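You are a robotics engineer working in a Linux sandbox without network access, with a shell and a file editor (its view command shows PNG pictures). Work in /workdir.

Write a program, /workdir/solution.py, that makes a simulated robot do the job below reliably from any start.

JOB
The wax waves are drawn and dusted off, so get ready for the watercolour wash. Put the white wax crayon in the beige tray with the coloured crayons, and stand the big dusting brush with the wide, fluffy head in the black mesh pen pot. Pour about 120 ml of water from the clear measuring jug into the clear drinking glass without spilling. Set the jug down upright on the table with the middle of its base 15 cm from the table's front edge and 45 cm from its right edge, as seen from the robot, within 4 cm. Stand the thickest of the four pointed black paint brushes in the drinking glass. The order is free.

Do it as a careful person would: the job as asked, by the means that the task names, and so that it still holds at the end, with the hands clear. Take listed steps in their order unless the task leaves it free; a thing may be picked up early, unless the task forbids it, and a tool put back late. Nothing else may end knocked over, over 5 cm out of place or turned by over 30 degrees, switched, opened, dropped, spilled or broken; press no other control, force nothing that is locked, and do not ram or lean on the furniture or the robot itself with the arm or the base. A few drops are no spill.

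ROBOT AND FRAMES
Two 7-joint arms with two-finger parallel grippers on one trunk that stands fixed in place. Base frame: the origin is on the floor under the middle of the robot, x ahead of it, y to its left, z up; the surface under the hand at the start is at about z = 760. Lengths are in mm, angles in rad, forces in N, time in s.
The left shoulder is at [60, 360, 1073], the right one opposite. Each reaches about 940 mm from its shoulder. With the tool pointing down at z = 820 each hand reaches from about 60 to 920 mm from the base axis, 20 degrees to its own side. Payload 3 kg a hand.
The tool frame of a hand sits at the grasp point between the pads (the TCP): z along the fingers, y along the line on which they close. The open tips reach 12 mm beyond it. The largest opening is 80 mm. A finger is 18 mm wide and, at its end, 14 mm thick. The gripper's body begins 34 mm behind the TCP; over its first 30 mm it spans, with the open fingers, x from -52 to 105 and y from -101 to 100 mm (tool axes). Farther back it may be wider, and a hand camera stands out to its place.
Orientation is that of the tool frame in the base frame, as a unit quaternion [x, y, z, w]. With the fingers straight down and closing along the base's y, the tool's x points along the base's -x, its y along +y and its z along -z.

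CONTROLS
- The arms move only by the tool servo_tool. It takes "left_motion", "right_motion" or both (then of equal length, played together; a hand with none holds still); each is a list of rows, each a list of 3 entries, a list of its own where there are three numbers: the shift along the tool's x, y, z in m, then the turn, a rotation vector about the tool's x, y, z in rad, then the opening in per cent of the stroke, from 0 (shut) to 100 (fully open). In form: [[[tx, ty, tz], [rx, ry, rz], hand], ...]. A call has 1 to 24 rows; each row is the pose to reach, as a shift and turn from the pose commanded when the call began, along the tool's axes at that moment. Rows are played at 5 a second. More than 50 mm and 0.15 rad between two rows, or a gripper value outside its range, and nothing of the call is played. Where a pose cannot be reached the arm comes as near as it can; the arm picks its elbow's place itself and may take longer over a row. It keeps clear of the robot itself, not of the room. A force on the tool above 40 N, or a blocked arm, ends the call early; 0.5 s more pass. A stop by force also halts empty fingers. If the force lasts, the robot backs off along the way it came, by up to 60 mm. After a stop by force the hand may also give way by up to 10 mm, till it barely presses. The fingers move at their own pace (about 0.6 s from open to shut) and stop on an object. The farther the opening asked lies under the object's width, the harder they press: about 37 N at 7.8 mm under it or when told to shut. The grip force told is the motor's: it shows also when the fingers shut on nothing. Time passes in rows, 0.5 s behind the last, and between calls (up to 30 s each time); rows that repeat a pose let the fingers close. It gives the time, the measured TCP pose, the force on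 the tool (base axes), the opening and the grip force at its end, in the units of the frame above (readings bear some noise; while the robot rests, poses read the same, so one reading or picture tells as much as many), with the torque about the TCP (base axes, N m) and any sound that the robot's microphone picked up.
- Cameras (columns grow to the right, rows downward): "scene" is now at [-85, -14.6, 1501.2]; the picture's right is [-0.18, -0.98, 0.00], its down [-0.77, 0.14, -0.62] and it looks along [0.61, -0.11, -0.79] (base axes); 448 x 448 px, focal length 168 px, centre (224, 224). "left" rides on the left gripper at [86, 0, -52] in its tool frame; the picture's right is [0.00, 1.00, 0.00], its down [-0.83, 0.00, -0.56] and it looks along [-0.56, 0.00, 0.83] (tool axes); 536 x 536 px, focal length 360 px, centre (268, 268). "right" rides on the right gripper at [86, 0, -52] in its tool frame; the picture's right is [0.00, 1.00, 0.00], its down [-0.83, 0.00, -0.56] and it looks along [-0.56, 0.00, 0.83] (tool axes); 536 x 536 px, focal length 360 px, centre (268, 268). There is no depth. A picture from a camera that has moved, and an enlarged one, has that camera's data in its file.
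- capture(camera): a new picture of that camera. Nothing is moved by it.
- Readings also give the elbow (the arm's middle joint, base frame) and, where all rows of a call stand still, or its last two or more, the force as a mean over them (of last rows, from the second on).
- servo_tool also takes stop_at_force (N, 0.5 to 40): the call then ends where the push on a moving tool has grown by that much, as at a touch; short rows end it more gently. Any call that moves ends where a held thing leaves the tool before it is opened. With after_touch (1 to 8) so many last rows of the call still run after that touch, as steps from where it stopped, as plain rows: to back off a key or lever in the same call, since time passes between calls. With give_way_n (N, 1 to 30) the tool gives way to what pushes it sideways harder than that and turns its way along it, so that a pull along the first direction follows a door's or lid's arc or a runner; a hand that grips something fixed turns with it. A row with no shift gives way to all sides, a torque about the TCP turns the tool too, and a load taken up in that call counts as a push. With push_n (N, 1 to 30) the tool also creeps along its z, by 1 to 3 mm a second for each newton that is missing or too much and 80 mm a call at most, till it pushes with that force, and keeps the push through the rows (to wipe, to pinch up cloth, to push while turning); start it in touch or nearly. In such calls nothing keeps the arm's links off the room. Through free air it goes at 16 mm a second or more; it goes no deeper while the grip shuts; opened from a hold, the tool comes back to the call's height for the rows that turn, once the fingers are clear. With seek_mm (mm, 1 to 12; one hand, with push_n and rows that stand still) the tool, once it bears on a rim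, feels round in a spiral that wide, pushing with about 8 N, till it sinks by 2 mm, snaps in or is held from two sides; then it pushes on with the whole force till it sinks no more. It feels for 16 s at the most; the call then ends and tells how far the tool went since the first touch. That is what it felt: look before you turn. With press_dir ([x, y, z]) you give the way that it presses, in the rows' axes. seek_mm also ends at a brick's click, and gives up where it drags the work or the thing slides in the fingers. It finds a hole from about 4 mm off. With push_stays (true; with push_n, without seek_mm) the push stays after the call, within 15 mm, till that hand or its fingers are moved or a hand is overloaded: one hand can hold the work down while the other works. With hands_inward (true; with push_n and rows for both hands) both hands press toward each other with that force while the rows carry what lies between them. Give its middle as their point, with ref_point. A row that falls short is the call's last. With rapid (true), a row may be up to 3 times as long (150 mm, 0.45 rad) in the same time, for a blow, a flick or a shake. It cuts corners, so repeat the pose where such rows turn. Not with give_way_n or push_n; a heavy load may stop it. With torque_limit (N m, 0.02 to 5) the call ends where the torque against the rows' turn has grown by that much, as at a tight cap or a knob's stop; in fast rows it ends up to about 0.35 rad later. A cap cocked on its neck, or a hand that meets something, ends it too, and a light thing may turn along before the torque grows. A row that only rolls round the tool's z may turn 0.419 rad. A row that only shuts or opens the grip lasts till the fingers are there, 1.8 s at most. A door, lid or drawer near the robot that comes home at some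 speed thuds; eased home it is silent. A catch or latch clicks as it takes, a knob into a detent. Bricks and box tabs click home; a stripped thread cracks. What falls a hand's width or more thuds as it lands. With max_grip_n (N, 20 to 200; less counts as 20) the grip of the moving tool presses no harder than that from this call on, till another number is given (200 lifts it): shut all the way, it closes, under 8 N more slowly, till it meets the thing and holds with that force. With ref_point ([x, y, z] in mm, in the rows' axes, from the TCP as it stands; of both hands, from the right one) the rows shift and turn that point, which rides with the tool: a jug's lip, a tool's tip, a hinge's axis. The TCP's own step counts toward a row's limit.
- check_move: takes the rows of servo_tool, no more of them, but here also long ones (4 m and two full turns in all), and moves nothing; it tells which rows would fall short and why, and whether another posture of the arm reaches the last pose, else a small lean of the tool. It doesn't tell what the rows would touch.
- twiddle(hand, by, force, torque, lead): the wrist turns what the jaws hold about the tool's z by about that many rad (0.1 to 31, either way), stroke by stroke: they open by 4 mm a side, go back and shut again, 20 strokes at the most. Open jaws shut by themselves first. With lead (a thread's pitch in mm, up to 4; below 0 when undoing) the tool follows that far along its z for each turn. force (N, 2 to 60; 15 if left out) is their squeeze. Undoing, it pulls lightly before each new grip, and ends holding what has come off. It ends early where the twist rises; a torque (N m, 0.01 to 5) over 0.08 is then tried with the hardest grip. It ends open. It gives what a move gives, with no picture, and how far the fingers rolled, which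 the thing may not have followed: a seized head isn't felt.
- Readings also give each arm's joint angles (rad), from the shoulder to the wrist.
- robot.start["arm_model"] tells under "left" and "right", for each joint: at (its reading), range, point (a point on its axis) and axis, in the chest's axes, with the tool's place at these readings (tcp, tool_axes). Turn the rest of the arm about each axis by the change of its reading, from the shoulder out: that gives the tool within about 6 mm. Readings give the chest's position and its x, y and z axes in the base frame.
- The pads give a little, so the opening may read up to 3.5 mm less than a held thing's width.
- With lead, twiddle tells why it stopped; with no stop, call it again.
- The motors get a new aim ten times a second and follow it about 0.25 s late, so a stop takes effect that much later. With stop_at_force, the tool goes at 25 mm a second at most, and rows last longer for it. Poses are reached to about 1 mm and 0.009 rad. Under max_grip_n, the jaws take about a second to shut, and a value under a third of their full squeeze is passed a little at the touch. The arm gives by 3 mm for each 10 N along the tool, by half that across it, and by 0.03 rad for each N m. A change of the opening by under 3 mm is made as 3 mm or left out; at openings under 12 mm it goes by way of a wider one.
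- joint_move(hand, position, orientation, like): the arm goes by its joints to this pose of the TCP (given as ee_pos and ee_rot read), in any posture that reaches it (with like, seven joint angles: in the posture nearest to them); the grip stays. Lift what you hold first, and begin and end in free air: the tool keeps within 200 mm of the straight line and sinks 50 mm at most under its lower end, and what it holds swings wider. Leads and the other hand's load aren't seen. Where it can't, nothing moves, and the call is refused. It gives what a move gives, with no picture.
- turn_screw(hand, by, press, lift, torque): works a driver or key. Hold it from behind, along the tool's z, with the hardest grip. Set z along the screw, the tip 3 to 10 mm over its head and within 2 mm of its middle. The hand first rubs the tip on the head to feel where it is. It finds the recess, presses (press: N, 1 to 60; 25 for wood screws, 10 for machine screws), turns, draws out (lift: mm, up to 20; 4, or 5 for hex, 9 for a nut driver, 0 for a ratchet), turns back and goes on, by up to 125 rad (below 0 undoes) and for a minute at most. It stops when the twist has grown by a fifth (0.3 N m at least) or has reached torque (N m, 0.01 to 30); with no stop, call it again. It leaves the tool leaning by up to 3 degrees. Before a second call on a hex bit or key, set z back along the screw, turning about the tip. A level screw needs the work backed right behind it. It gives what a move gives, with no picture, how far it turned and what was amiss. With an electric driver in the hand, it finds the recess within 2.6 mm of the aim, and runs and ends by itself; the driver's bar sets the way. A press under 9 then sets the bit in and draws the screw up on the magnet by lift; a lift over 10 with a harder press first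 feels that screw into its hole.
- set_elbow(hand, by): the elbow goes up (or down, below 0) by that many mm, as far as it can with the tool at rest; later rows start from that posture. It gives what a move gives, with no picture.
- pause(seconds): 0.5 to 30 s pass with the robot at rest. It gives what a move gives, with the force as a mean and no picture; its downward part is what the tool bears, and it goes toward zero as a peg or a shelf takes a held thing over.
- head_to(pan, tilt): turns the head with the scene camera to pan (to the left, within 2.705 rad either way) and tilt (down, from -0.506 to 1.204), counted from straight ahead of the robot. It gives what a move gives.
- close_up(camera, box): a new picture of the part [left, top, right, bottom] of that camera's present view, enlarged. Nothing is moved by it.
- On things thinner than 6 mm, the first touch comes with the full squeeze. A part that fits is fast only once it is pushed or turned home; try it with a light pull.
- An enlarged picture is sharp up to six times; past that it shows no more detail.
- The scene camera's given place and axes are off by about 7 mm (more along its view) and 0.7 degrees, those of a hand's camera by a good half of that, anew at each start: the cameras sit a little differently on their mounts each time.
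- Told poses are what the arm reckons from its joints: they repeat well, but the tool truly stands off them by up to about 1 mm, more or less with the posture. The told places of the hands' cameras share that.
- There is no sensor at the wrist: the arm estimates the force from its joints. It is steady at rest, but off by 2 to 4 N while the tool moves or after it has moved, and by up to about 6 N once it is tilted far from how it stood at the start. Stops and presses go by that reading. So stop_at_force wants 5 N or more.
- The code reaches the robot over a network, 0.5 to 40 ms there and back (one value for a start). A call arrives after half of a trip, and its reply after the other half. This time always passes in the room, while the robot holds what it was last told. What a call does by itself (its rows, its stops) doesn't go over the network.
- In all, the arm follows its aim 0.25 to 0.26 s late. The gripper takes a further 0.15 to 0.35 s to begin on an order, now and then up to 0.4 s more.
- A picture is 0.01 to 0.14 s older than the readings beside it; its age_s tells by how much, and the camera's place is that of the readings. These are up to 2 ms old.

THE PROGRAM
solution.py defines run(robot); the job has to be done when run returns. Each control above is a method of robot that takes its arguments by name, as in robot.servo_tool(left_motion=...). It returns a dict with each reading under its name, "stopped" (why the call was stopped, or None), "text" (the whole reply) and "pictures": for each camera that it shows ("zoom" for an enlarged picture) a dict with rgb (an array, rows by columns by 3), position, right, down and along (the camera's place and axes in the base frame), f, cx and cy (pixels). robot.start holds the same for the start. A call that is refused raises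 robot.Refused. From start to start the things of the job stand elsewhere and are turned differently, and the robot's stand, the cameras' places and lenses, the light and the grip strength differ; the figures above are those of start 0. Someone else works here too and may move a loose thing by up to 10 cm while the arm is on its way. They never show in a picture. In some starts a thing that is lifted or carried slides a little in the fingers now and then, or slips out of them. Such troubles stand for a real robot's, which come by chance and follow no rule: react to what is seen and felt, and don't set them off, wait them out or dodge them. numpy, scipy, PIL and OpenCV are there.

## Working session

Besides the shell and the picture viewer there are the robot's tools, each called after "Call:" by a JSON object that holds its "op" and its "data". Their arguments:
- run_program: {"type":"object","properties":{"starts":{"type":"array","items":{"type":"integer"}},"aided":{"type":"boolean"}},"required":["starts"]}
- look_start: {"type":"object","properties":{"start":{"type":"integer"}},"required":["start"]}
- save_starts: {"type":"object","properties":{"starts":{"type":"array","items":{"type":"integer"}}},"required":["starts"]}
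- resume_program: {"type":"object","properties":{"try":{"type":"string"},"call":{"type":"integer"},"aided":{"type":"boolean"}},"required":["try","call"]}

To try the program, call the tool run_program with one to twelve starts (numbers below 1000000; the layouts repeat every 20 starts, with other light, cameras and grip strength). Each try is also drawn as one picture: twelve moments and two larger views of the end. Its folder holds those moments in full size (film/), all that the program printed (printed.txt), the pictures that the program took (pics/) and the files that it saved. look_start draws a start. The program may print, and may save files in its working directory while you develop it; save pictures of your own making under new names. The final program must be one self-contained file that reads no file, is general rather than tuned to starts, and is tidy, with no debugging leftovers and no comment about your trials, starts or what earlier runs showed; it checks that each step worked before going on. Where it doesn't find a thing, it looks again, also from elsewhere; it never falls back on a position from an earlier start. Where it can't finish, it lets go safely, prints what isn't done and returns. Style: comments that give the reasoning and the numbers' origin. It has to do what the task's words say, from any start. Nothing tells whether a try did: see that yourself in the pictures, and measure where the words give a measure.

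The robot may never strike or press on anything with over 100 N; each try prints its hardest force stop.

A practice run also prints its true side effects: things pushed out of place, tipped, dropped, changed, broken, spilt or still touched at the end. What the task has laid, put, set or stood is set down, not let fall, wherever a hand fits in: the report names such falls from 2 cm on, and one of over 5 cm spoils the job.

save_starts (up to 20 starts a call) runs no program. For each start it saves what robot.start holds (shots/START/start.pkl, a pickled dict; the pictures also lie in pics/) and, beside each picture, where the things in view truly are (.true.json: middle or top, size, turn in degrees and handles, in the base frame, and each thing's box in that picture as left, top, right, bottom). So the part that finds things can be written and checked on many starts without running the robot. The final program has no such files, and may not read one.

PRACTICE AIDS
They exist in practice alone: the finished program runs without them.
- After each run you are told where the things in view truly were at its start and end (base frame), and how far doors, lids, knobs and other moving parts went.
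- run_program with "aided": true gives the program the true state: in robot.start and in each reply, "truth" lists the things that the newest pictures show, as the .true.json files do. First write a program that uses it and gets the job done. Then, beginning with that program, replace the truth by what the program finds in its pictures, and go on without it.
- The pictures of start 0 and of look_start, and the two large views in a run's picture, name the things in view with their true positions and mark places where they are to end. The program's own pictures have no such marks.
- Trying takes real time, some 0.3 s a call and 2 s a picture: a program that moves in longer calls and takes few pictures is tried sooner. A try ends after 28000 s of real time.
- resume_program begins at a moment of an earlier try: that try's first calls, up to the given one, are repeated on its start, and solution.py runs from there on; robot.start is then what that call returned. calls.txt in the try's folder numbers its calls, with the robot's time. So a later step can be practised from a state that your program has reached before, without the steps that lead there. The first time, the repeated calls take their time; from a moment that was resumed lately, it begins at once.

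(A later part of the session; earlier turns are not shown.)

```bash
cd /workdir; cat src/h_jobs.py
```

```text
# ------------------------------------------------------------------ carrying a thing somewhere

DRAW_BACK = frame(-55 * Z)  # takes the open fingers clear of what they held


@dataclass
class Grasp:
    tool: np.ndarray
    held: np.ndarray  # the thing's pose in the tool frame once the fingers are shut
    width: float      # of the thing, between the fingers
    opening: float    # of the fingers on the way down
    cost: float


class Job:
    """What all four jobs share: pick a thing up, line it up under the other hand's camera, set it down.

    A job gives its grasps(), and deliveries(hand, held) as costs and paths, each a few
    tool poses that begin in free air.
    """
    release_margin = 34.0    # how much wider than the thing the fingers open to let go
    slide_axis = X           # along which, in its own frame, the thing may slide in the fingers
    longest_slide = 45.0     # how far to look for such a slide
    feel_under = 0.0         # how far under the grasp to feel for the surface
    first_lift = 15.0        # no higher than needed to try the grip

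    def __init__(self, bench, thing, home):
        self.bench, self.thing, self.home = bench, thing, home
        self.hands = (bench.left, bench.right)
        self.alarmed = False

    def path_costs(self, hand, held, paths, but=()):
        """The arm has to reach along the paths, and hand and load have to fit there."""
        bench = self.bench
        return (bench.reach_cost(hand, np.concatenate([paths, paths[:, -1:] @ DRAW_BACK], 1))
                + bench.room_cost(paths, hand_balls(50), (self.thing, *but))
                + bench.room_cost(paths, balls_at(held, self.thing.balls), (self.thing, self.home))
                + np.where(lowest(balls_at(paths, PALM_BALLS)).min(1) < 22, np.inf, 0))

    # ---- picking up

    def approach(self, deliveries):
        """Hover over the best grasp from which the thing can be delivered; the hand and the grasp's index."""
        bench, grasps = self.bench, self.grasps()
        tools, helds = np.array([grasp.tool for grasp in grasps]), np.array([grasp.held for grasp in grasps])
        paths = np.stack([raised(tools, HOVER), raised(tools, HOVER / 2), tools], 1)
        squared_up = gap(balls_at(tools @ helds, self.thing.balls), bench.obstacles([self.thing]))
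        room = {opening: bench.room_cost(paths, hand_balls(opening, opening / 2, 6), [self.thing])  # as they shut, too
                for opening in {grasp.opening for grasp in grasps}}
        costs = ([grasp.cost + room[grasp.opening][index] for index, grasp in enumerate(grasps)]
                 + np.where(lowest(balls_at(tools, PALM_BALLS)) < 22, np.inf, 0)  # clears flat clutter
                 + np.where(squared_up < min(5, squared_up[0] - 1), np.inf, 0))
        for hand in self.hands:
            bench.park(hand.other)
            here, total, onward = costs + bench.reach_cost(hand, paths[:, ::2]), np.full(len(costs), np.inf), {}
            for index in np.argsort(here):
                key = helds[index].round(2).tobytes()
                if np.isinf(here[index]) or here[index] > total.min() + 1.5:
                    break
                if key not in onward:
                    onward[key] = deliveries(hand, helds[index])[0].min()
                total[index] = here[index] + onward[key]
            hand.set_opening(80)
            index = bench.go_to_best(hand, total, paths)
            if index is not None:
                return hand, index
        return None, None

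    def look_before_grasp(self, hand):
        """See whether the thing, or a tall one by it, has been moved; returns those that are not to be seen."""
        bench, tip, missing = self.bench, place(hand.pose()), []
        tall = [thing for thing in (bench.glass, bench.pot, bench.jug) if thing in bench.known() and thing.distance(tip) < 250]
        if tall and bench.aim(hand.other, np.mean([place(thing.pose) for thing in tall], 0) + 60 * Z, (420, 500),
                              (50, 35, 65), also_see=[place(thing.pose) + 90 * Z for thing in tall]):
            view = hand.other.look()
            missing = [thing for thing in tall if not bench.spot(thing, [view])]
        view = hand.look()
        if self.thing in tall:  # its own camera sees too little of it for a search, but is the more exact
            seen = bench.confirm(self.thing, view, self.thing.parts)
        else:  # the far end of a brush may be out of the picture
            seen = (bench.spot(self.thing, [view])
                    or bench.confirm(self.thing, view, in_sight(self.thing.parts, view, self.thing.pose)))
        return [thing for thing in missing if thing is not self.thing] + [self.thing] * (not seen)

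    def pick_up(self, deliveries):
        """Returns the hand that holds the thing, or None if no grasp suits these deliveries."""
        sought = []
        for _ in range(6):
            hand, index = self.approach(deliveries)
            if hand is None:
                return None
            before = {thing: thing.pose for thing in self.bench.known()}
            missing = [thing for thing in self.look_before_grasp(hand) if thing not in sought]
            for thing in missing:
                self.bench.find(thing, needed=thing is self.thing)
                sought.append(thing)
            if not missing and all(thing.shift(pose, thing.pose) < 8 for thing, pose in before.items()):
                self.take(hand, self.grasps()[index])
                return hand
        raise Trouble(f"the {self.thing.name} is not where it was seen")

    def just_moved(self, hand):
        """A last look before the fingers shut."""
        return self.bench.has_moved(self.thing, hand.other.look())

    def take(self, hand, grasp):
        tool = grasp.tool

        def back_out(reason):
            hand.set_opening(grasp.opening)
            hand.move(raised(tool, HOVER), 12.0)
            raise Trouble(reason)

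        hand.set_opening(grasp.opening)
        hand.move(raised(tool, HOVER))
        if hand.feel_toward(raised(tool, 8)) > 2:
            back_out(f"the hand met something on its way down to the {self.thing.name}")
        if hand.feel_toward(raised(tool, -self.feel_under), 1.5):
            hand.move(raised(hand.pose(), 1.0))  # the tips touched down; they must not drag as they shut
        self.alarmed = not self.alarmed and self.just_moved(hand)  # twice in a row, it would be the view's fault
        if self.alarmed:
            back_out(f"the {self.thing.name} has been moved")
        hand.set_opening(0)
        if not 0.75 * grasp.width - 3.5 < hand.opening() < grasp.width + 4:  # the pads give by up to 3.5 mm
            back_out(f"the fingers did not get the {self.thing.name}")
        hand.load, hand.held, hand.width = self.thing, grasp.held, hand.opening()
        hand.move(raised(hand.pose(), self.first_lift), 4.0)

    # ---- lining up and setting down

    def possible_holds(self, hand, widely=True):
        """Poses of the load if it has slid, or turned about the line on which the fingers close; and a weight for each."""
        turns = np.arange(-30, 31) if widely else np.arange(-12, 13, 2)
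        slides = np.linspace(-1, 1, 31) * self.longest_slide if widely else (-6, 0, 6)
        options = np.array(list(itertools.product(turns, slides)))
        poses = [hand.pose() @ turn(a * DEG * Y) @ hand.held @ frame(self.slide_axis * s) for a, s in options]
        return np.array(poses), 1 - 0.003 * np.abs(options).sum(1)

    def measure_hold(self, hand, view, widely=True):
        """Fit how the load sits in the fingers. Tells whether the view shows it."""
        parts = [part for part in in_sight(self.thing.parts, view, hand.pose() @ hand.held)
                 if part.kind != "white"]  # from the side, a steel ferrule mirrors the dark table
        if len(parts) < 2:
            return False
        poses, weights = self.possible_holds(hand, widely)
        guess = poses[np.argmax(score(parts, [view], poses, 2.5) * weights)]
        pose, match = fit(parts, [view], guess, (2, 1.5, 2), np.array(self.wobble) * DEG, hand.pose())
        if match < 0.8 * self.thing.least_score:  # the background is busier than the table
            return False
        hand.held = inverse(hand.pose()) @ pose
        return True

    def toward_watcher(self, hand):
        """The bearing from the thing's home at which the other hand is most at ease."""
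        return azimuth(hand.other.arm.points[0] + 350 * X - place(self.home.pose))

    def watch(self, hand, path, shun):
        """Aim the other hand's camera from the side at where the load goes; the point and reach to enlarge."""
        middle = carried(path[0] @ hand.held, self.thing.balls[:, :3]).mean(0)
        target = place(path[-1] @ hand.held) * [1, 1, 0] + Z * (TABLE + 130)  # half way up to the hand
        side = azimuth(path[0][:3, 1])
        aimed = self.bench.aim(hand.other, target, (430, 520, 620), self.watch_elevations,
                               lambda bearing: 3 * np.sin(bearing - side) ** 4 + shun(bearing),
                               [middle - 30 * Z], path)
        return (target, 210) if aimed else None

    def line_up(self, hand, deliveries, watch, home):
        """Hover at the start of a delivery, and correct till the load and its home are seen to match it.

        Returns the delivery's index, its path, and what the other hand's camera is to enlarge.
        """
        bench, window, poor_bearings = self.bench, None, []
        for _ in range(7):
            costs, paths = deliveries(hand, hand.held)
            index = bench.go_to_best(hand, costs + [0.3 * apart(hand.pose(), path[0])[1] for path in paths], paths)
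            if index is None:
                if not bench.park(hand.other):
                    raise Trouble(f"the arm finds no way to take the {self.thing.name} there")
                window = None
                continue
            window = window or watch(hand, paths[index], lambda bearing: sum(
                4 * ramp(np.cos(bearing - poor), 0.7, 1) for poor in poor_bearings))
            if window is None:
                continue
            view, held, home_pose = hand.other.look(*window), hand.held, home and home.pose
            home_seen, hold_seen = home is None or bench.spot(home, [view]), self.measure_hold(hand, view)
            if not home_seen and poor_bearings:
                hand.move(raised(hand.pose(), 100))
                bench.look_for(home, hand.other)
            if not home_seen or not (hold_seen or poor_bearings):
                poor_bearings.append(azimuth(place(view.told) - window[0]))
                window = None
                continue
            home_shift = home.shift(home_pose, home.pose) if home else 0.0
            if home_shift < 8 and self.thing.shift(held, hand.held) < 12:
                path = deliveries(hand, hand.held)[1][index]
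                hand.move(path[0], 10.0)
                return index, path, window
            window = window if home_shift < 25 else None
        raise Trouble(f"the {self.thing.name} could not be lined up")

    def set_down(self, hand, path, window=None):
        """Feel down along the path till the load bears on something, let go and draw the fingers back.

        Given a window, the other hand's camera makes sure that the load's home is still under it.
        """
        way_back = [path[0]]

        def back_out(reason):
            for pose in way_back[::-1]:
                hand.move(pose, 8.0)
            raise Trouble(reason)

        for pose in (*path[1:-1], raised(path[-1], 10)):
            if hand.feel_toward(pose) > 5:
                back_out(f"the {self.thing.name} met something on its way down")
            way_back.append(pose)
        hand.feel_toward(raised(path[-1], -self.overtravel), 1.5)
        if window and self.bench.has_moved(self.home, hand.other.look(*window)):
            back_out(f"the {self.home.name} has been moved")
        self.thing.pose, hand.load = hand.pose() @ hand.held, None
        hand.set_opening(min(80, hand.width + self.release_margin))
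        hand.move(hand.pose() @ DRAW_BACK, 12.0)

    def site_costs(self, hand, poses):
        """Of resting places for the thing: on the bare table, with room to pick it up by the best grasp."""
        bench, thing = self.bench, self.thing
        footprints = carried(poses, thing.balls[::1 + len(thing.balls) // 40, :3])
        bare = np.array([bench.bare_share(points) for points in footprints])
        on_table = footprints[..., 0].min(1) > place(bench.corner)[0] + 15
        tools = [poses[:, None] @ inverse(grasp.held) for grasp in self.grasps() if grasp.cost == 0]
        again = np.min([bench.reach_cost(hand, tool) + bench.room_cost(tool, hand_balls(80), [thing]) for tool in tools], 0)
        return (bench.room_cost(poses[:, None], thing.balls, [thing], 60) + 2 * np.minimum(again, 10)
                + np.where(on_table & (bare > 0.7), 10 * (1 - bare), np.inf))

    def free_places(self, hand, held):
        """Deliveries to free places, the nearer the better."""
        now = hand.pose() @ held if hand.load else self.thing.pose
        front = place(self.bench.corner)[0]
        poses = np.array([self.thing.resting(front + depth, now[1, 3] + aside, azimuth(now[:3, 0]) + yaw * DEG)
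                          for depth in (70, 140, 210) for aside in range(-300, 301, 75) for yaw in range(0, 360, 60)])
        paths = np.stack([raised(poses, TRAVEL_HEIGHT), poses], 1) @ inverse(held)
        far = np.linalg.norm(place(poses) - place(now), axis=1) / 300
        return self.path_costs(hand, held, paths) + self.site_costs(hand, poses) + far, paths

    def put_aside(self, hand):
        costs, paths = self.free_places(hand, hand.held)
        index = self.bench.go_to_best(hand, costs, paths)
        if index is None:
            raise Trouble(f"there is no free place for the {self.thing.name}")
        self.set_down(hand, paths[index])

    def in_hand(self):
        return next((hand for hand in self.hands if hand.load is self.thing), None)

    def bring_within_reach(self):
        """Move a hemmed-in thing to a freer place, by whatever grasp fits. Tells whether there was one."""
        hand = self.pick_up(self.free_places)
        if hand is not None:
            self.put_aside(hand)
        return hand is not None

    def holder(self):
        """The hand that has the thing, which is picked up if need be."""
        hand = self.in_hand() or self.pick_up(self.deliveries)
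        if hand is None and self.bring_within_reach():
            hand = self.pick_up(self.deliveries)
        if hand is None:
            self.bench.find(self.thing)
            raise Trouble(f"no hand can get at the {self.thing.name}")
        return hand


class StickJob(Job):
    wobble = (0.7, 2, 0.7)  # degrees by which the load may sit otherwise, about the tool's axes
    overtravel = 2.0
    stations = ()           # places to grip along the stick, the best first
< truncated lines 280-391 >
...rse(held)
        costs = self.path_costs(hand, held, paths) + 1.5 * np.cos(BEARINGS - self.toward_watcher(hand)) ** 2
        for later in {self.bench.brush, self.bench.glass} & set(self.bench.known([self.thing, self.home])):
            way = place(later.pose) - place(self.home.pose)  # do not lean over where a hand has yet to work
            costs += 5 * ramp(np.cos(BEARINGS - azimuth(way)), -0.1, 1) * ramp(np.linalg.norm(way), 420, 200)
        return costs, paths

    def seen_standing(self, view):
        """Whether the brush leans in the cup, foot on its floor and shaft on its rim."""
        (floor, _), (rim, radius) = self.home.profile
        self.bench.spot(self.home, [view])
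        parts = [part for part in self.thing.parts  # the cup veils the rest, and water displaces it
                 if abs(part.points[:, 0].mean() - self.foot) > rim]
        poses = np.array([self.standing(bearing * DEG, lean * DEG, radius - 8 - (rim - floor) * np.tan(lean * DEG), floor)
                          for bearing in range(0, 360, 3) for lean in range(18, 43, 2)])
        guesses = poses[np.argsort(-score(parts, [view], poses, 3.0))[:18:3]]
        pose, match = max((fit(parts, [view], guess, (1.5, 3, 3), (0, 2 * DEG, 2 * DEG), guess)
                           for guess in guesses), key=lambda found: found[1])
        if match < self.least_standing:
            return False
        self.thing.pose = pose
        return True

    def run(self):
        bench = self.bench
        if self.in_hand() or self.thing.distance(place(self.home.pose)) > 45:  # else it was let go over the cup
            hand = self.holder()
            _, path, window = self.line_up(hand, self.deliveries, self.watch, self.home)
            self.set_down(hand, path, window)
            hand.move(raised(hand.pose(), 110))
            if self.seen_standing(hand.other.look(*window)):
                return
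        bench.park(bench.right)
        target = place(self.home.pose) + 100 * Z
        behind = azimuth(target - place(self.thing.pose))  # from the side that it leans to, it would show end-on
        for side in behind + np.array([0, 100, -100]) * DEG:
            if (bench.aim(bench.left, target, (380, 450), (60, 75, 45), lambda bearing: -3 * np.cos(bearing - side))
                    and self.seen_standing(bench.left.look(target, 180))):
                return
        bench.find(self.thing)
        raise Trouble(f"the {self.thing.name} did not stay in the {self.home.name}")


class DusterJob(BrushJob):
    """Handle down, since the head is to stay dry and fluffy; held by the ferrule."""
    title = "stand the dusting brush in the pen pot"
    foot, stations, least_standing = -99.0, (38, 48, 14, -15, -45), 0.52
    best_pitch = 25.0  # then the hand points down at 43 degrees over the cup


class PaintBrushJob(BrushJob):
    """Bristles down, in the water; held by the handle, high enough to keep the fingers over the rim."""
    title = "stand the thick paint brush in the glass"
    foot, stations, least_standing = 113.0, (-20, -5, -35, -50, -65, 10, 40, 65), 0.72
    best_pitch = -25.0


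# One finger inside the wall, one outside the handle: the jug cannot nod in this grip as it tilts.
HANDLE_GRIPS = np.array([frame([79, 0, 116]) @ turn(side * np.pi / 2 * Z) @ DOWN for side in (1, -1)])


class JugShift(Job):
    """Where no hand can get at its handle, the jug is first drawn along the table by its rim."""
    first_lift = 4.0  # with the leading edge of its base off the table, it cannot tip over that edge

    def __init__(self, jug_job):
        super().__init__(jug_job.bench, jug_job.thing, None)
        self.jug_job, self.hands = jug_job, jug_job.hands

    def grasps(self):
        """Clear of the handle and the spout; a hand that leans along the rim reaches closer to its shoulder."""
        options = list(itertools.product((45, -45, 75, -75, 105, -105, 135, -135), (0, 25, -25), (90, -90)))
        grips = [turn(around * DEG * Z) @ frame([57, 0, 133]) @ turn(lean * DEG * X) @ turn(yaw * DEG * Z) @ DOWN
                 for around, lean, yaw in options]
        return [Grasp(self.thing.pose @ grip, inverse(grip), 3.0, 50.0, 10 * (1 + grip[2, 2])) for grip in grips]

    def deliveries(self, hand, held):
        """Straight toward the fingers, so that the jug trails, and far enough to free the handle."""
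        way = unit(place(inverse(held)) * [1, 1, 0])
        poses = np.array([[self.thing.pose @ frame(way * length * share) for share in (0.3, 0.65, 1)]
                          for length in (50, 90, 130, 170)])
        paths = poses @ inverse(held)
        return self.path_costs(hand, held, paths) + self.jug_job.site_costs(hand, poses[:, -1]), paths

    def run(self):
        """Tells whether there was a way."""
        hand = self.pick_up(self.deliveries)
        if hand is None:
            return False
        costs, paths = self.deliveries(hand, hand.held)
        hand.load, goal = None, paths[costs.argmin()][-1]  # the table still bears it
        try:
            hand.move(raised(goal, self.first_lift), 4.0)
            hand.move(goal, 1.0)
        finally:
            self.thing.pose = hand.pose() @ hand.held
            hand.set_opening(50)
            hand.move(raised(hand.pose(), HOVER), 12.0)
        return True


class JugJob(Job):
    """Pour, watching the level in the glass, and set the jug down at its place."""
    title = "pour the water and set the jug down at its place"
    release_margin, slide_axis, longest_slide = 40.0, Z, 20.0
    wobble, overtravel = (2, 2, 2), 6.0
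    watch_elevations = (30, 42)
    wanted = 120.0                     # ml
    goal = np.array([150.0, 450.0, 0])  # from the table's front right corner
    dry_tilt = 35.0                    # degrees; the jug would have to be two thirds full to run at this tilt
    flow = 19.0                        # ml for each further degree, from the jug's shape

    def __init__(self, bench):
        super().__init__(bench, bench.jug, bench.glass)
        self.hands = (bench.right, bench.left)
        self.poured = 0.0

    def grasps(self):
        return [Grasp(self.thing.pose @ grip, inverse(grip), 48.0, 80.0, 0.0) for grip in HANDLE_GRIPS]

    def bring_within_reach(self):
        return JugShift(self).run()

    def enough(self):
        return self.poured > self.wanted - 8

    def deliveries(self, hand, held):
        return self.places(hand, held) if self.enough() else self.pours(hand, held)

    def tilted(self, bearing, tilt):
        """The jug with its handle toward a bearing, tilted by so many degrees over the glass.

        The lip is 5 mm past the middle, since a dribble runs back under the spout, and as
        low as leaves 12 mm between the jug's wall and the glass's rim.
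        """
        lip = place(self.home.pose) - 5 * heading(bearing) + Z * (92 + max(16, 45 / np.tan((tilt + 3) * DEG)))
        return frame(lip) @ turn(bearing * Z) @ turn(-tilt * DEG * Y) @ frame(-JUG_LIP)

    def pours(self, hand, held):
        poses = np.array([[raised(self.tilted(bearing, self.dry_tilt), 70),
                           *(self.tilted(bearing, tilt) for tilt in (self.dry_tilt, 50, 65, 78))]
                          for bearing in BEARINGS])
        paths = poses @ inverse(held)
        in_the_way = ramp(np.cos(BEARINGS - self.toward_watcher(hand)), 0, 1)
        return self.path_costs(hand, held, paths) + 2 * in_the_way, paths

    def places(self, hand, held):
        """At the goal, with the handle any way; up to half the tolerance off it if something is too near."""
        offsets = np.vstack([np.zeros(3), 20 * heading(BEARINGS[::4])])
        spots = carried(self.bench.corner, self.goal + offsets)
        poses = np.array([self.thing.resting(*spot[:2], yaw) for spot in spots for yaw in BEARINGS[::2]])
        paths = np.stack([raised(poses, 100), poses], 1) @ inverse(held)
        return (self.path_costs(hand, held, paths) + self.bench.room_cost(poses[:, None], self.thing.balls, [self.thing])
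                + np.repeat(np.linalg.norm(offsets, axis=1) / 6, len(BEARINGS[::2]))), paths

    def watch_glass(self, hand, path, shun):
        """From low down and beside the jug, with the bare dark table behind the glass to show the water."""
        base, handle = place(self.home.pose), azimuth((path[0] @ hand.held)[:3, 0])
        backdrop = np.array([[-x, y, 0] for x in range(60, 200, 20) for y in (-30, 0, 30)])

        def dislike(bearing):
            from_handle = abs(nearest_turn(bearing - handle)) / DEG
            return (np.interp(from_handle, [45, 70, 100, 135, 180], [12, 1, 0, 0, 3]) + shun(bearing)
                    + 5 * (1 - self.bench.bare_share(carried(frame(base) @ turn(bearing * Z), backdrop))))

        aimed = self.bench.aim(hand.other, base + 110 * Z, (380, 320, 450), (22, 30), dislike, [base + 20 * Z], path)
        return (base + 150 * Z, 220) if aimed else None

    def tilt(self, hand, bearing, start, end, wait=0):
        """Turn the jug about its lip, 10 degrees a second at most, then hold it for some rows."""
        poses = [self.tilted(bearing, tilt) @ inverse(hand.held)
                 for tilt in np.linspace(start, end, 3 + int(abs(end - start) / 2))[1:]]
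        hand.follow(straight(hand.pose(), poses[0], 10.0, 0.04) + poses[1:] + poses[-1:] * wait)

    def calm_level(self, hand, rough):
        """Still water draws a fine line round the glass; find it near the rough level."""
        glass = self.home
        view = hand.other.look(place(glass.pose) + 46 * Z, 70)
        levels = rough + np.arange(-4, 4, 0.25)
        marks = [part_score(ring(glass.radius(level), level), [view], glass.pose[None], 0.4)[0] for level in levels]
        return levels[np.argmax(marks)] if max(marks) > 0.3 else rough

    def pour(self, hand):
        """Tilt on in ever smaller steps; after each, read the level and how the jug sits in the fingers."""
        glass = self.home
        index, path, _ = self.line_up(hand, self.pours, self.watch_glass, glass)
        bearing, window = BEARINGS[index], (place(glass.pose) + 120 * Z, 150)
        tilt, before = self.dry_tilt, None
        try:
            while not self.enough():
                step = 5.0 if tilt < 48 else np.clip(0.7 * (self.wanted - self.poured) / self.flow, 0.5, 2.0)
                if tilt + step > 82:
                    raise Trouble("the jug is empty")
                self.tilt(hand, bearing, tilt, tilt + step, 0 if tilt < 48 else 6)
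                view = hand.other.look(*window)
                self.measure_hold(hand, view, widely=False)
                tilt = np.arccos((hand.pose() @ hand.held)[2, 2]) / DEG
                pose, match = settle(glass, [view], glass.pose)
                if match < 0.75 * glass.least_score or glass.shift(pose, glass.pose) > 8:
                    raise Trouble("the glass is no longer under the jug")
                level = None if before is None else water_level(glass, before, view)
                if level is None:
                    before = view if before is None or tilt < 52 else before
                    continue
                self.poured = max(0.0, volume_at(glass, level - 2))  # ripples and blur add 2 mm
                if self.enough():  # stop the flow and let the water calm down, to be sure
                    self.tilt(hand, bearing, tilt, tilt - 6, 18)
                    level = water_level(glass, before, hand.other.look(*window)) or glass.profile[0][0]
                    self.poured = max(0.0, volume_at(glass, self.calm_level(hand, level - 1)))
                    if not self.enough():
                        self.tilt(hand, bearing, tilt - 6, tilt)
        finally:
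            if hand.load is not None:
                self.tilt(hand, bearing, np.arccos((hand.pose() @ hand.held)[2, 2]) / DEG, self.dry_tilt, 5)
                hand.move(raised(hand.pose(), 70), 15.0)
        print(f"The glass holds about {self.poured:.0f} ml.")

    def at_its_place(self):
        stands = place(inverse(self.bench.corner) @ self.thing.pose)
        print(f"The jug stands {stands[0]:.0f} mm from the front edge and {stands[1]:.0f} mm from the right one.")
        return np.linalg.norm(stands - self.goal) < 30  # of the 40 mm allowed, 10 are kept for the cameras' error

    def run(self):
        bench = self.bench
        if not self.enough():
            self.pour(self.holder())
        elif not self.in_hand():
            bench.find(self.thing)
            if self.at_its_place():
                return
        hand = self.holder()
        bench.park(hand.other)
        _, path, window = self.line_up(hand, self.places, self.watch, None)
        self.set_down(hand, path)
        hand.move(raised(hand.pose(), 80))
        if not bench.spot(self.thing, [hand.other.look(*window)]):
            bench.find(self.thing)
        if not self.at_its_place():
            raise Trouble("the jug stands off its place")


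# ------------------------------------------------------------------ the whole job

def look_round(bench, surveys):
    """Find the table's corner and whatever has not been seen yet, looking again for what is missing."""
    for _ in range(surveys):
        missing = [thing for thing in bench.things if thing.pose is None]
        if bench.corner is not None and not missing:
            return
        bench.survey()
        for thing in missing:
            bench.search_table(thing)


def attempt(robot, step, tries):
    """Run a step till it works; tells whether it did."""
    for _ in range(tries):
        try:
            step()
            return True
        except (Trouble, robot.Refused) as trouble:
            print(f"Trouble: {trouble}.")
            if isinstance(trouble, Lost):
                break
    return False


def carry_out(robot, job):
    """Do a job and leave the hands empty; tells whether it is done."""
    if any(pose is None for pose in (job.bench.corner, job.thing.pose, job.home.pose)):
        return False
    done = attempt(robot, job.run, 5)
    attempt(robot, lambda: job.in_hand() and job.put_aside(job.in_hand()), 3)
    return done


def run(robot):
    bench = Bench(robot)
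    attempt(robot, lambda: look_round(bench, 3), 2)
    jug_job = JugJob(bench)
    # The dry things go first, so that little is carried past the full glass.
    jobs = [CrayonJob(bench, bench.crayon, bench.tray), DusterJob(bench, bench.duster, bench.pot),
            jug_job, PaintBrushJob(bench, bench.brush, bench.glass)]
    # What fails at first may go once the rest is out of the way, and the jug has to be still at its place.
    again = [job for job in jobs if not carry_out(robot, job) or job is jug_job]
    attempt(robot, lambda: look_round(bench, 1), 1)
    undone = [job.title for job in again if not carry_out(robot, job)]
    for hand in (bench.left, bench.right):
        attempt(robot, lambda: bench.park(hand), 2)
    print("Not done: " + "; ".join(undone) + "." if undone else "All done.")
```

```bash
cd /workdir; sed -n 275,395p src/h_jobs.py
```

```text
class StickJob(Job):
    wobble = (0.7, 2, 0.7)  # degrees by which the load may sit otherwise, about the tool's axes
    overtravel = 2.0
    stations = ()           # places to grip along the stick, the best first
    best_pitch = 0.0
    surface = 0.0           # how far over the table it may lie
    # Degrees off square to the stick, the opening, and the side to which the fingers keep in a tight spot.
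    ways_down = ((0, 50, 0), (-17, 50, 0), (17, 50, 0), (0, 28, 0), (0, 28, -1), (0, 28, 1))

    def grasps(self):
        """Pinches with the hand pitched along the stick; one set askew turns the stick as it shuts."""
        pose, found = self.thing.pose, []
        yaw = azimuth(pose[:3, 0])
        for station, pitch, flip in itertools.product(self.stations, (0, -15, 15, -25, 25, -35, 35, -45, 45), (0, np.pi)):
            point, tilt = carried(pose, X[None] * station)[0], pitch * DEG
            tips_clear = TABLE + self.surface + 1.2 + 12 * np.cos(tilt) + 9 * abs(np.sin(tilt))
            square = (frame(point) @ turn(yaw * Z) @ turn(tilt * Y) @ turn(flip * Z) @ DOWN
                      @ frame(-Z * max(2, tips_clear - point[2]) / np.cos(tilt)))
            cost = abs(station - self.stations[0]) / 20 + abs(pitch - self.best_pitch) / 25
            radius = self.thing.radius(station)
            for skew, opening, side in self.ways_down:
                aside = side * (opening / 2 - radius - 3.5) * Y  # one finger passes 3.5 mm from the stick
                found.append(Grasp(frame(point) @ turn(skew * DEG * Z) @ frame(-point) @ square @ frame(aside),
                                   inverse(square) @ pose, 2 * radius, opening,
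                                   cost + abs(skew) / 15 + (50 - opening) / 25 + 1.5 * abs(side)))
        return found

    def just_moved(self, hand):
        """Moved lengthwise, a stick would still fill the fingers, and only a picture tells."""
        slides = np.arange(-110, 111, 2)
        scores = score(self.thing.parts, [hand.look()], np.array([self.thing.pose @ frame(s * X) for s in slides]), 1.5)
        return scores[np.abs(slides) < 15].max() < 0.85 * scores.max()


class CrayonJob(StickJob):
    title = "put the white crayon in the tray"
    stations = (-2, -14, 10, -26, 22)
    ways_down = (*StickJob.ways_down, (-35, 50, 0), (35, 50, 0))
    surface, feel_under = 4.0, 6.0  # it lies on a mat with paper, or lower on the bare table
    release_margin = 12.0           # the fingers open inside the tray
    longest_slide = 27.0
    print_as_taken = None

    def watch(self, hand, path, shun):
        """The other hand's camera only has to see the tray."""
        corners = carried(self.home.pose, np.array([[-50, 0, 10], [50, 0, 10]]))
        aimed = self.bench.aim(hand.other, place(self.home.pose), (430, 520, 620), (45, 32, 60), shun, corners, path)
        return (place(self.home.pose), 210) if aimed else None

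    @staticmethod
    def wrapper_print(view, poses):
        """The print on the crayon's upper side, freed of light and shade, if it lay at each of these poses."""
        top = np.array([[x, y, 0] for y in np.linspace(-2.4, 2.4, 5) for x in range(-40, 32)])
        tones = np.log1p(sample(view.map("tone", 2), view.project(carried(poses, top) + 3.5 * Z)[0]))
        return unit(np.tanh(8 * (tones - cv2.blur(tones, (7, 1)))))

    def take(self, hand, grasp):
        super().take(hand, grasp)
        self.print_as_taken = self.wrapper_print(hand.look(), (hand.pose() @ hand.held)[None])[0]

    def measure_hold(self, hand, view, widely=True):
        """The hand hides the crayon from the side, but its own camera sees whether the wrapper's print has moved."""
        poses, weights = self.possible_holds(hand)
        alike = self.wrapper_print(hand.look(), poses) @ self.print_as_taken * weights
        if alike.max() > 0.45:
            hand.held = inverse(hand.pose()) @ poses[alike.argmax()]
        return True  # another look would show the same, and the tray has 13 mm to spare

    def deliveries(self, hand, held):
        """Across the tray's empty half (83 x 97 mm), slantwise so that the 88 mm crayon has room."""
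        slants = [sign * slant for slant in (52, 128, 35, 145, 68, 112) for sign in (1, -1)]
        poses = np.array([self.home.pose @ frame([29, 0, 6.2]) @ turn(slant * DEG * Z) for slant in slants])
        paths = np.stack([raised(poses, HOVER), raised(poses, 30), poses], 1) @ inverse(held)
        return self.path_costs(hand, held, paths, [self.home]) + np.repeat([0, 1, 1], 4), paths

    def in_tray(self):
        ends = carried(inverse(self.home.pose) @ self.thing.pose, np.outer([-42, 42], X))
        return (np.abs(ends[:, :2]) < [73, 50]).all()

    def run(self):
        bench = self.bench
        if not self.in_hand() and self.in_tray():  # it has slipped out over the tray
            bench.find(self.thing)
            if self.in_tray() and self.pick_up(self.deliveries) is None:  # it lies where no finger fits
                return
        hand = self.holder()
        _, path, window = self.line_up(hand, self.deliveries, self.watch, self.home)
        self.set_down(hand, path, window)
        hand.set_opening(80)
        hand.move(raised(hand.pose(), 70))
        view = hand.look()
        bench.spot(self.home, [view, hand.other.look(*window)])
        if not bench.spot(self.thing, [view]):
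            bench.find(self.thing)
        if not self.in_tray():
            raise Trouble("the crayon does not lie inside the tray")


class BrushJob(StickJob):
    """Stand a brush in a cup, leaning away from the hand, so that it tips only a little onto the rim."""
    watch_elevations = (30, 42)
    lean = 22 * DEG
    foot = 0.0            # the end that goes down, along the brush
    least_standing = 0.0  # a match under this is not the brush in its cup

    def standing(self, bearing, lean, offset, height):
        """The brush leaning toward a bearing, its foot that far along the bearing from the cup's middle."""
        return (frame(place(self.home.pose) + heading(bearing) * offset + Z * height) @ turn(bearing * Z)
                @ turn((lean - np.pi / 2) * Y) @ turn(np.pi * (self.foot > 0) * Z) @ frame(-self.foot * X))

    def deliveries(self, hand, held):
        (floor, _), (rim, _) = self.home.profile
        seat = 16 - (rim - floor) * np.tan(self.lean)  # leaves over 10 mm both at the foot and at the rim
        poses = np.array([[self.standing(bearing, self.lean, offset, height)
                           for offset, height in ((0, rim + 35), (0, rim - 8), (seat, floor))] for bearing in BEARINGS])
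        paths = poses @ inverse(held)
        costs = self.path_costs(hand, held, paths) + 1.5 * np.cos(BEARINGS - self.toward_watcher(hand)) ** 2
        for later in {self.bench.brush, self.bench.glass} & set(self.bench.known([self.thing, self.home])):
            way = place(later.pose) - place(self.home.pose)  # do not lean over where a hand has yet to work
            costs += 5 * ramp(np.cos(BEARINGS - azimuth(way)), -0.1, 1) * ramp(np.linalg.norm(way), 420, 200)
```

```bash
cd /workdir; cat src/g_bench.py src/f_arm.py
```

```text
# ------------------------------------------------------------------ moving and looking about

TRAVEL_HEIGHT = 115.0  # hands and loads cross the table above the glass and the pot, wherever they are
HOVER = 80.0           # the height of the last look before a hand goes down
BEARINGS = np.arange(0, 360, 15) * DEG

# Places of the hand cameras that cover the table's reachable part, each turned another
# way so that the errors of their mounts show: hand, camera position, bearing, elevation.
SURVEY = [("left", (470, 330, 1220), 180, 90), ("right", (470, -130, 1220), 180, 90),
          ("right", (450, -350, 1220), 140, 90), ("right", (435, -355, 1150), 100, 56),
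          ("left", (490, 80, 1220), 215, 90), ("left", (470, 315, 1150), 90, 56),
          ("left", (560, 130, 1130), 180, 62)]


class Bench:
    """The robot, what it knows of the table, and the ways to move over it and look at it."""

    def __init__(self, robot):
        self.robot = robot
        readings = dict(robot.start)
        self.left, self.right = Hand(robot, "left", readings), Hand(robot, "right", readings)
        self.left.other, self.right.other = self.right, self.left
        # In the order of the search: what is hardest to mistake claims its place first.
        self.things = [make_tray(), make_pot(), make_jug(), make_glass(),
                       make_duster(), make_paint_brush(), make_crayon()]
        self.tray, self.pot, self.jug, self.glass, self.duster, self.brush, self.crayon = self.things
        self.corner = None
        self.overview = []

    def known(self, but=()):
        """The things that have been seen and are not in a hand."""
        return [thing for thing in self.things
                if thing.pose is not None and thing not in (*but, self.left.load, self.right.load)]

    def obstacles(self, but=()):
        head_post = balls_along([-110, 0, TABLE], [-110, 0, 1500], 90)
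        return np.vstack([head_post] + [balls_at(thing.pose, thing.balls) for thing in self.known(but)])

    # ---- moving

    def reach_cost(self, hand, paths):
        """For paths of a few tool poses each: a cost that grows near the arm's limits, infinite past them."""
        paths = np.asarray(paths)
        joints, margin = hand.arm.solve(paths.reshape(-1, 4, 4))
        palm = balls_at(paths.reshape(-1, 4, 4), PALM_BALLS)
        room = np.minimum(gap(np.concatenate([hand.arm.forearm_balls(joints), palm], 1), hand.other.body()),
                          gap(palm, hand.arm.pedestal))
        margin, room = (values.reshape(len(paths), -1).min(1) for values in (margin, room))
        wraps = np.abs(np.diff(joints[:, 6].reshape(len(paths), -1), axis=1)).max(1, initial=0) > 2.5
        cost = 4 * ramp(margin, 0.5, 0) ** 2 + 2 * ramp(room, 90, 25)
        return np.where((margin < 0.04) | (room < 25) | wraps, np.inf, cost)

    def room_cost(self, paths, balls, but=(), wanted=25.0):
        """The same for the room between the things on the table and balls that ride on the paths."""
        room = gap(balls_at(np.asarray(paths), balls), self.obstacles(but)).min(1)
        return np.where(room < 3, np.inf, 5 * ramp(room, wanted, 0) ** 2)

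    def route(self, hand, goal, height):
        """Rows up to a height, across and down; and the poses of the way across."""
        start, shape, arm = hand.pose(), hand.shape(), hand.arm
        (swing_a, yaw_a), (swing_b, yaw_b) = swing_and_yaw(start), swing_and_yaw(goal)
        last_joint_turn = arm.solve(goal[None])[0][0, 6] - hand.joints()[6]  # it cannot go all round
        yaw_b = nearest_turn(yaw_b, yaw_a + arm.bearing(goal) - arm.bearing(start) + arm.side * last_joint_turn)
        pivot = np.zeros(3) if hand.load is None else place(hand.held)  # a load turns on the spot
        a, b = (place(raised(pose, max(0, height - lowest(balls_at(pose, shape)))) @ frame(pivot))
                for pose in (start, goal))
        climb, step, spin = (36.0, 36.0, 0.12) if hand.load is None else (9.0, 20.0, 0.08)  # a row
        count = max(np.linalg.norm(b - a) / step, (np.linalg.norm(swing_b - swing_a) + abs(yaw_b - yaw_a)) / spin)
        over = [frame(a + (b - a) * share) @ turn(swing_a + (swing_b - swing_a) * share)
                @ turn((yaw_a + (yaw_b - yaw_a) * share) * Z) @ DOWN @ frame(-pivot)
                for share in (0, *eased(count))]
        over = [raised(pose, max(0, height - lowest(balls_at(pose, shape)))) for pose in over]
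        return straight(start, over[0], climb) + over[1:] + straight(over[-1], goal, climb), np.array(over)

    def try_go(self, hand, goal, then=()):
        """Travel to a pose if there is a clear way, and the arm can go on from there. Tells whether it did."""
        distance, angle = apart(hand.pose(), goal)
        hop = distance < 40 and angle < 15 * DEG
        for height in [0.0] * bool(hop) + [TRAVEL_HEIGHT + more for more in (0, 55, 110, 190)]:
            rows, over = self.route(hand, goal, height)
            whole_way = balls_at(np.array(rows), hand.shape())
            to_things, to_arm = gap(whole_way, self.obstacles()), gap(whole_way, hand.other.body())
            if (gap(balls_at(over, hand.shape()), self.obstacles()).min() > (20 if height else 5)
                    and to_things.min() > min(3, to_things[0] - 2) and to_arm.min() > min(20, to_arm[0] - 2)
                    and hand.can_follow(rows, then)):
                hand.follow(rows)
                return True
        return False

    def go_to_best(self, hand, costs, paths):
        """Go to the start of the cheapest path that the arm can follow; its index, or None."""
        for index in np.argsort(costs)[:8]:
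            if np.isfinite(costs[index]) and self.try_go(hand, paths[index][0], paths[index][1:]):
                return index
        return None

    def park(self, hand):
        """Go high up on its own side, elbow straight up as the planning takes it to be. Tells whether it moved."""
        home = frame([400, 560 * SIDE[hand.name], 1150]) @ turn(np.pi * Z) @ DOWN
        away = apart(hand.pose(), home)[0] > 20
        if away and not self.try_go(hand, home):
            hand.move(raised(hand.pose(), max(0, 270 - lowest(balls_at(hand.pose(), hand.shape())))))
        posture = hand.arm.solve(home[None])[0][0]
        if np.abs(hand.joints() - posture).max() > 0.4:
            hand.readings.update(self.robot.joint_move(
                hand=hand.name, position=place(home).tolist(),
                orientation=Rotation.from_matrix(home[:3, :3]).as_quat().tolist(), like=posture.tolist()))
        return away

    def aim(self, hand, target, distances, elevations, dislike=lambda bearing: 0.0, also_see=(), keep_from=()):
        """Point a hand's camera at a target, from the first distance and elevation if it can.

        It keeps a free line of sight to the target and the points also_see, and stays away
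        from where the other hand will be at the poses keep_from. Tells whether it got there.
        """
        options = list(itertools.product(distances, BEARINGS, np.array(elevations) * DEG))
        poses = np.array([looking_at(target, *option) for option in options])
        other = hand.other
        later = np.array([other.pose(), *keep_from])
        limbs = np.vstack([other.body(), *other.arm.forearm_balls(other.arm.solve(later)[0]), *balls_at(later, PALM_BALLS)])
        balls = balls_at(poses, hand.shape())
        own = np.concatenate([balls, hand.arm.forearm_balls(hand.arm.solve(poses)[0])], 1)
        room = gap(own, np.vstack([limbs, *balls_at(later, other.shape()), self.obstacles()]))
        no_screen = [thing for thing in self.known() if thing.height() < 60 or thing.distance(target) < 60]
        screens = np.vstack([limbs, hand.arm.pedestal, self.obstacles(no_screen)])
        hidden = 0
        for point in (target, *also_see):
            sight = np.linspace(place(poses @ CAMERA), point, 24, axis=1)
            hidden = hidden + ramp(gap(np.pad(sight, ((0, 0), (0, 0), (0, 1))), screens), 30, -25)
        costs = (self.reach_cost(hand, poses[:, None]) + 4 * hidden + 3 * ramp(room, 90, 35)
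                 + np.where((room < 35) | (lowest(balls) < TRAVEL_HEIGHT), np.inf, 0)
                 + [dislike(bearing) + abs(distance - distances[0]) / 120 + abs(elevation / DEG - elevations[0]) / 15
                    + 0.15 * apart(hand.pose(), pose)[1] for (distance, bearing, elevation), pose in zip(options, poses)])
        hand.set_opening(80)  # open fingers hide least
        return self.go_to_best(hand, costs, poses[:, None]) is not None

    # ---- looking

    def survey(self):
        """Look over the whole table. Each later survey looks from a little elsewhere."""
        hands, views, offset = {"left": self.left, "right": self.right}, [], 0
        if self.overview:
            offset = np.random.default_rng().uniform(-30, 30, 3)
            for hand in hands.values():
                self.park(hand)
        for name, position, bearing, elevation in SURVEY:
            hands[name].set_opening(80)
            if self.try_go(hands[name], looking_at(np.array(position) + offset, 0, bearing * DEG, elevation * DEG)):
                views.append(hands[name].look())
        if len(views) < 3:
            raise Trouble("the cameras could not be brought over the table")
        self.overview = views
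        if self.corner is None:
            calibrate([self.left.mount, self.right.mount], views, find_corner(views)[0])
            corner, match = find_corner(views)
            self.corner = corner if match > 0.5 else None

    def search_table(self, thing):
        """Find a thing in the last survey; a doubtful match gets a closer look."""
        low, last_seen = (200, -650) if self.corner is None else place(self.corner)[:2], thing.pose
        thing.pose, match = search(thing, self.overview, low, (960, 620), self.neighbours(thing))
        if match >= thing.least_score or self.look_for(thing):
            return True
        thing.pose = last_seen
        return False

    def neighbours(self, thing):
        """The things in whose place this one cannot be."""
        homes = {self.crayon: self.tray, self.duster: self.pot, self.brush: self.glass}
        return [other for other in self.known([thing]) if homes.get(other) is not thing and homes.get(thing) is not other]

    def spot(self, thing, views):
        """Find a thing again where it was, or as far away as someone may have moved it."""
        same, same_match = settle(thing, views, thing.resting(*place(thing.pose)[:2], azimuth(thing.pose[:3, 0])))
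        around = place(thing.pose)[:2]
        best, best_match = search(thing, views, around - 130, around + 130, self.neighbours(thing))
        # The farther it would have been moved, the more clearly the new place has to win.
        if best_match >= thing.least_score and best_match > same_match * (1.03 + thing.distance(place(best)) / 800):
            thing.pose = best
        elif same_match >= thing.least_score:
            thing.pose = same
        else:
            return False
        return True

    def has_moved(self, thing, view):
        before = place(thing.pose)
        return self.spot(thing, [view]) and thing.distance(before) > 14  # more than a view from the side errs

    @staticmethod
    def confirm(thing, view, parts):
        """Whether these parts of a thing still show at its place, which is then refined."""
        if len(parts) < 4:  # a bare handle looks the same all along
            return False
        pose, match = settle(replace(thing, parts=parts), [view], thing.pose)
        if match >= thing.least_score:
            thing.pose = pose
        return match >= thing.least_score

    def look_for(self, thing, hand=None):
        """Look down at a thing's last place, and if that shows nothing, look from the side as well."""
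        target, views = place(thing.pose) * [1, 1, 0] + Z * (TABLE + 40), []
        if hand is None:
            hand = self.left if target[1] > -20 else self.right
            self.park(hand.other)
        for elevations in ((85, 70, 55, 42), (55, 42)):
            earlier = [azimuth(place(view.told) - target) for view in views]
            if self.aim(hand, target, (320, 380, 460), elevations, lambda bearing: sum(np.cos(bearing - np.array(earlier)))):
                views.append(hand.look(target, 200))
                if self.spot(thing, views[-1:]) or (len(views) > 1 and self.spot(thing, views)):
                    return True
        return False

    def find(self, thing, needed=True):
        """Find a thing with empty hands: near its last place, or else anywhere on the table."""
        if not self.look_for(thing):
            self.survey()
            if not self.search_table(thing) and needed:
                raise Lost(f"the {thing.name} is nowhere to be seen")

    def bare_share(self, points):
        """How much of these places on the table the last survey shows to be bare."""
        on_table = points * [1, 1, 0] + Z * TABLE
        return float(part_score(Part("bare", on_table), self.overview, np.eye(4)[None], 2.0)[0])


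# ------------------------------------------------------------------ the arms

class Trouble(Exception):
    """A step did not go as planned."""


class Lost(Trouble):
    """A thing is nowhere to be seen, so that it is no use to try again at once."""


class Kinematics:
    """An arm's model, to rank many poses at once; check_move then has the last word."""

    def __init__(self, model, chest, side):
        self.side = side
        self.at, self.limits = np.array(model["at"]), np.array(model["range"])
        self.limits[3, 0], self.limits[5, 0] = 0.5, 0.1  # short of a stretched elbow or wrist
        self.points = carried(chest, np.array(model["point"]))
        self.axes = unit(np.array(model["axis"])) @ chest[:3, :3].T
        self.tool = chest @ frame(model["tcp"], np.transpose(model["tool_axes"]))
        self.pedestal = balls_along(self.points[0] - 330 * Z, self.points[0] + 50 * Z, 90, 50)

    def forward(self, joints):
        """Tool poses, and the point and axis of every joint, for rows of joint angles."""
        pose, points, axes = np.tile(np.eye(4), (len(joints), 1, 1)), [], []
        for point, axis, angles in zip(self.points, self.axes, (joints - self.at).T):
            points.append(pose[:, :3, :3] @ point + place(pose))
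            axes.append(pose[:, :3, :3] @ axis)
            link = np.tile(np.eye(4), (len(joints), 1, 1))
            link[:, :3, :3] = Rotation.from_rotvec(np.outer(angles, axis)).as_matrix()
            link[:, :3, 3] = point - link[:, :3, :3] @ point
            pose = pose @ link
        return pose @ self.tool, np.stack(points, 1), np.stack(axes, 1)

    def bearing(self, pose):
        """Of the wrist from the shoulder."""
        return azimuth(place(pose) - WRIST * pose[:3, 2] - self.points[0])

    def solve(self, poses):
        """Joint angles with the elbow straight up, and how far they stay from their limits."""
        joints = np.array([[-self.side * self.bearing(pose), 0.2, 0, 1.8, 0, 1.2,
                            self.side * (swing_and_yaw(pose)[1] - self.bearing(pose) - np.pi)] for pose in poses])
        lever = 200.0  # mm that weigh as much as a radian
        for _ in range(18):
            tools, points, axes = self.forward(joints)
            twist = Rotation.from_matrix(poses[:, :3, :3] @ np.swapaxes(tools[:, :3, :3], 1, 2)).as_rotvec()
            error = np.hstack([(place(poses) - place(tools)) / lever, twist])
            slopes = np.concatenate([np.cross(axes, place(tools)[:, None] - points) / lever, axes], -1)
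            slopes[:, 2] = 0  # the third joint would swing the elbow aside
            step = np.linalg.solve(slopes @ np.swapaxes(slopes, 1, 2) + 0.003 * np.eye(7),
                                   slopes @ error[..., None])[..., 0]
            joints += step / np.maximum(1, np.abs(step).max(1, keepdims=True) / 0.35)
        joints[:, 6] = nearest_turn(joints[:, 6], self.limits[6].mean())
        leeway = [1, 1, 1, 3, 1, 1, 1]  # a nearly folded elbow still works well
        margin = np.minimum(joints - self.limits[:, 0], (self.limits[:, 1] - joints) * leeway).min(1)
        return joints, np.where(np.abs(error).max(1) < 0.01, margin, -1.0)

    def forearm_balls(self, joints):
        points = self.forward(joints)[1]
        centres = np.linspace(points[:, 3], points[:, 5], 8, axis=1)
        return np.concatenate([centres, np.full((len(joints), 8, 1), 75.0)], -1)

    def upper_balls(self, joints):
        points = self.forward(joints[None])[1][0]
        return np.vstack([self.pedestal, balls_along(points[0], points[3], 80, 50)])


def eased(count):
    """Shares of a way, one a row, with a gentle start and end; no step is over 1 / count."""
    steps = np.concatenate([[0.4], np.ones(int(np.ceil(count))), [0.4]]) if count > 1 else np.ones(1)
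    return np.cumsum(steps) / steps.sum()


def straight(start, goal, step, spin=0.1):
    """Rows from one pose to another, at most step mm and spin rad apart."""
    distance, angle = apart(start, goal)
    twist = rotation_of(inverse(start) @ goal)
    return [frame((place(goal) - place(start)) * share) @ start @ turn(twist * share)
            for share in eased(max(distance / step, angle / spin))]


class Hand:
    """One arm with its gripper and camera."""

    def __init__(self, robot, name, readings):
        self.robot, self.name, self.readings = robot, name, readings
        chest = frame(readings["chest position"], np.transpose(readings["chest axes"]))
        self.arm = Kinematics(robot.start["arm_model"][name], chest, SIDE[name])
        self.other = None
        self.mount = np.zeros(6)
        self.asked_opening = self.opening()
        self.load = None  # the thing that it holds
        self.held = None  # that thing's pose in the tool frame
        self.width = None  # the opening at which the fingers met it

    def pose(self):
        return frame(self.readings[self.name + "_ee_pos"],
                     Rotation.from_quat(self.readings[self.name + "_ee_rot"]).as_matrix())

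    def joints(self):
        return np.array(self.readings[self.name + "_joint angles"])

    def opening(self):
        return self.readings[self.name + "_opening"]

    def shape(self):
        """The hand and its load, in the tool frame."""
        balls = hand_balls(self.opening())
        return balls if self.load is None else np.vstack([balls, balls_at(self.held, self.load.balls)])

    def body(self):
        """The whole arm as it stands."""
        return np.vstack([balls_at(self.pose(), hand_balls(self.opening())),
                          self.arm.forearm_balls(self.joints()[None])[0], self.arm.upper_balls(self.joints())])

    def look(self, point=None, reach=None):
        """A picture; given a point, one enlarged to so many mm around it."""
        if point is None:
            picture = self.robot.capture(camera=self.name)["pictures"][self.name]
        else:
            lens = self.robot.start["pictures"][self.name]
            local = carried(inverse(self.pose() @ CAMERA), point[None])[0]
            half = int(min(lens["cx"], lens["f"] * reach / local[2]))
            u, v = map(int, np.clip(lens["cx"] + lens["f"] * local[:2] / local[2], half, 2 * lens["cx"] - half))
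            picture = self.robot.close_up(camera=self.name,
                                          box=[u - half, v - half, u + half, v + half])["pictures"]["zoom"]
        fingers = balls_at(self.pose(), finger_balls(self.opening()))
        return View(picture, self.mount, np.vstack([fingers, self.arm.pedestal, self.other.body()]))

    def rows(self, poses):
        percent, rows, twist = float(np.clip(self.asked_opening / 0.8, 0, 100)), [], np.zeros(3)
        for step in inverse(self.pose()) @ np.array(poses):
            short = rotation_of(step)  # past half a turn, the way round has to stay that of the last row
            twist = min((short, short - 2 * np.pi * unit(short)), key=lambda way: np.linalg.norm(way - twist))
            rows.append([(place(step) / 1000).tolist(), twist.tolist(), percent])
        return {self.name + "_motion": rows}

    def can_follow(self, poses, then=()):
        """Ask the robot whether the arm can go this way, and on through a few more poses."""
        picks = np.unique(np.linspace(0, len(poses) - 1, 24 - len(then)).round().astype(int))
        reply = self.robot.check_move(**self.rows([poses[k] for k in picks] + list(then)))
        return not any("would fall short" in key for key in reply)

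    def follow(self, poses, **options):
        """Play the rows. Returns whether they ran to their end, which only a touch that was asked for prevents."""
        for first in range(0, len(poses), 24):
            rows = poses[first:first + 24]
            self.readings.update(self.robot.servo_tool(**self.rows(rows), **options))
            if self.load is not None and self.opening() < 0.5 * self.width - 1:
                thing, self.load = self.load, None
                fell_from = self.pose() @ self.held
                thing.pose = thing.resting(*place(fell_from)[:2], azimuth(fell_from[:3, 0]))
                raise Trouble(f"the {thing.name} slipped out of the fingers")
            if self.readings["stopped"]:
                if "stop_at_force" in options:
                    return False
                raise Trouble(f"the {self.name} arm was stopped: {self.readings['stopped']}")
            distance, angle = apart(self.pose(), rows[-1])
            if distance > 8 or angle > 0.06:  # far more than a load bends the arm
                raise Trouble(f"the {self.name} arm fell short")
        return True

    def move(self, goal, step=30.0):
        self.follow(straight(self.pose(), goal, step))

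    def feel_toward(self, goal, step=5.0):
        """Go slowly till the goal or a touch, and return how far off the goal still is.

        The force reading wanders, so a stop is taken for a touch only when it comes again at the same place.
        """
        left = np.inf
        while not self.follow(straight(self.pose(), goal, step), stop_at_force=6.0):
            before, left = left, apart(self.pose(), goal)[0]
            if before - left < 2.0 or left < 1.0:
                return left
        return 0.0

    def set_opening(self, opening):
        if abs(opening - self.asked_opening) > 1:
            self.asked_opening = opening
            self.follow([self.pose()] * 5)  # the fingers need up to a second
```

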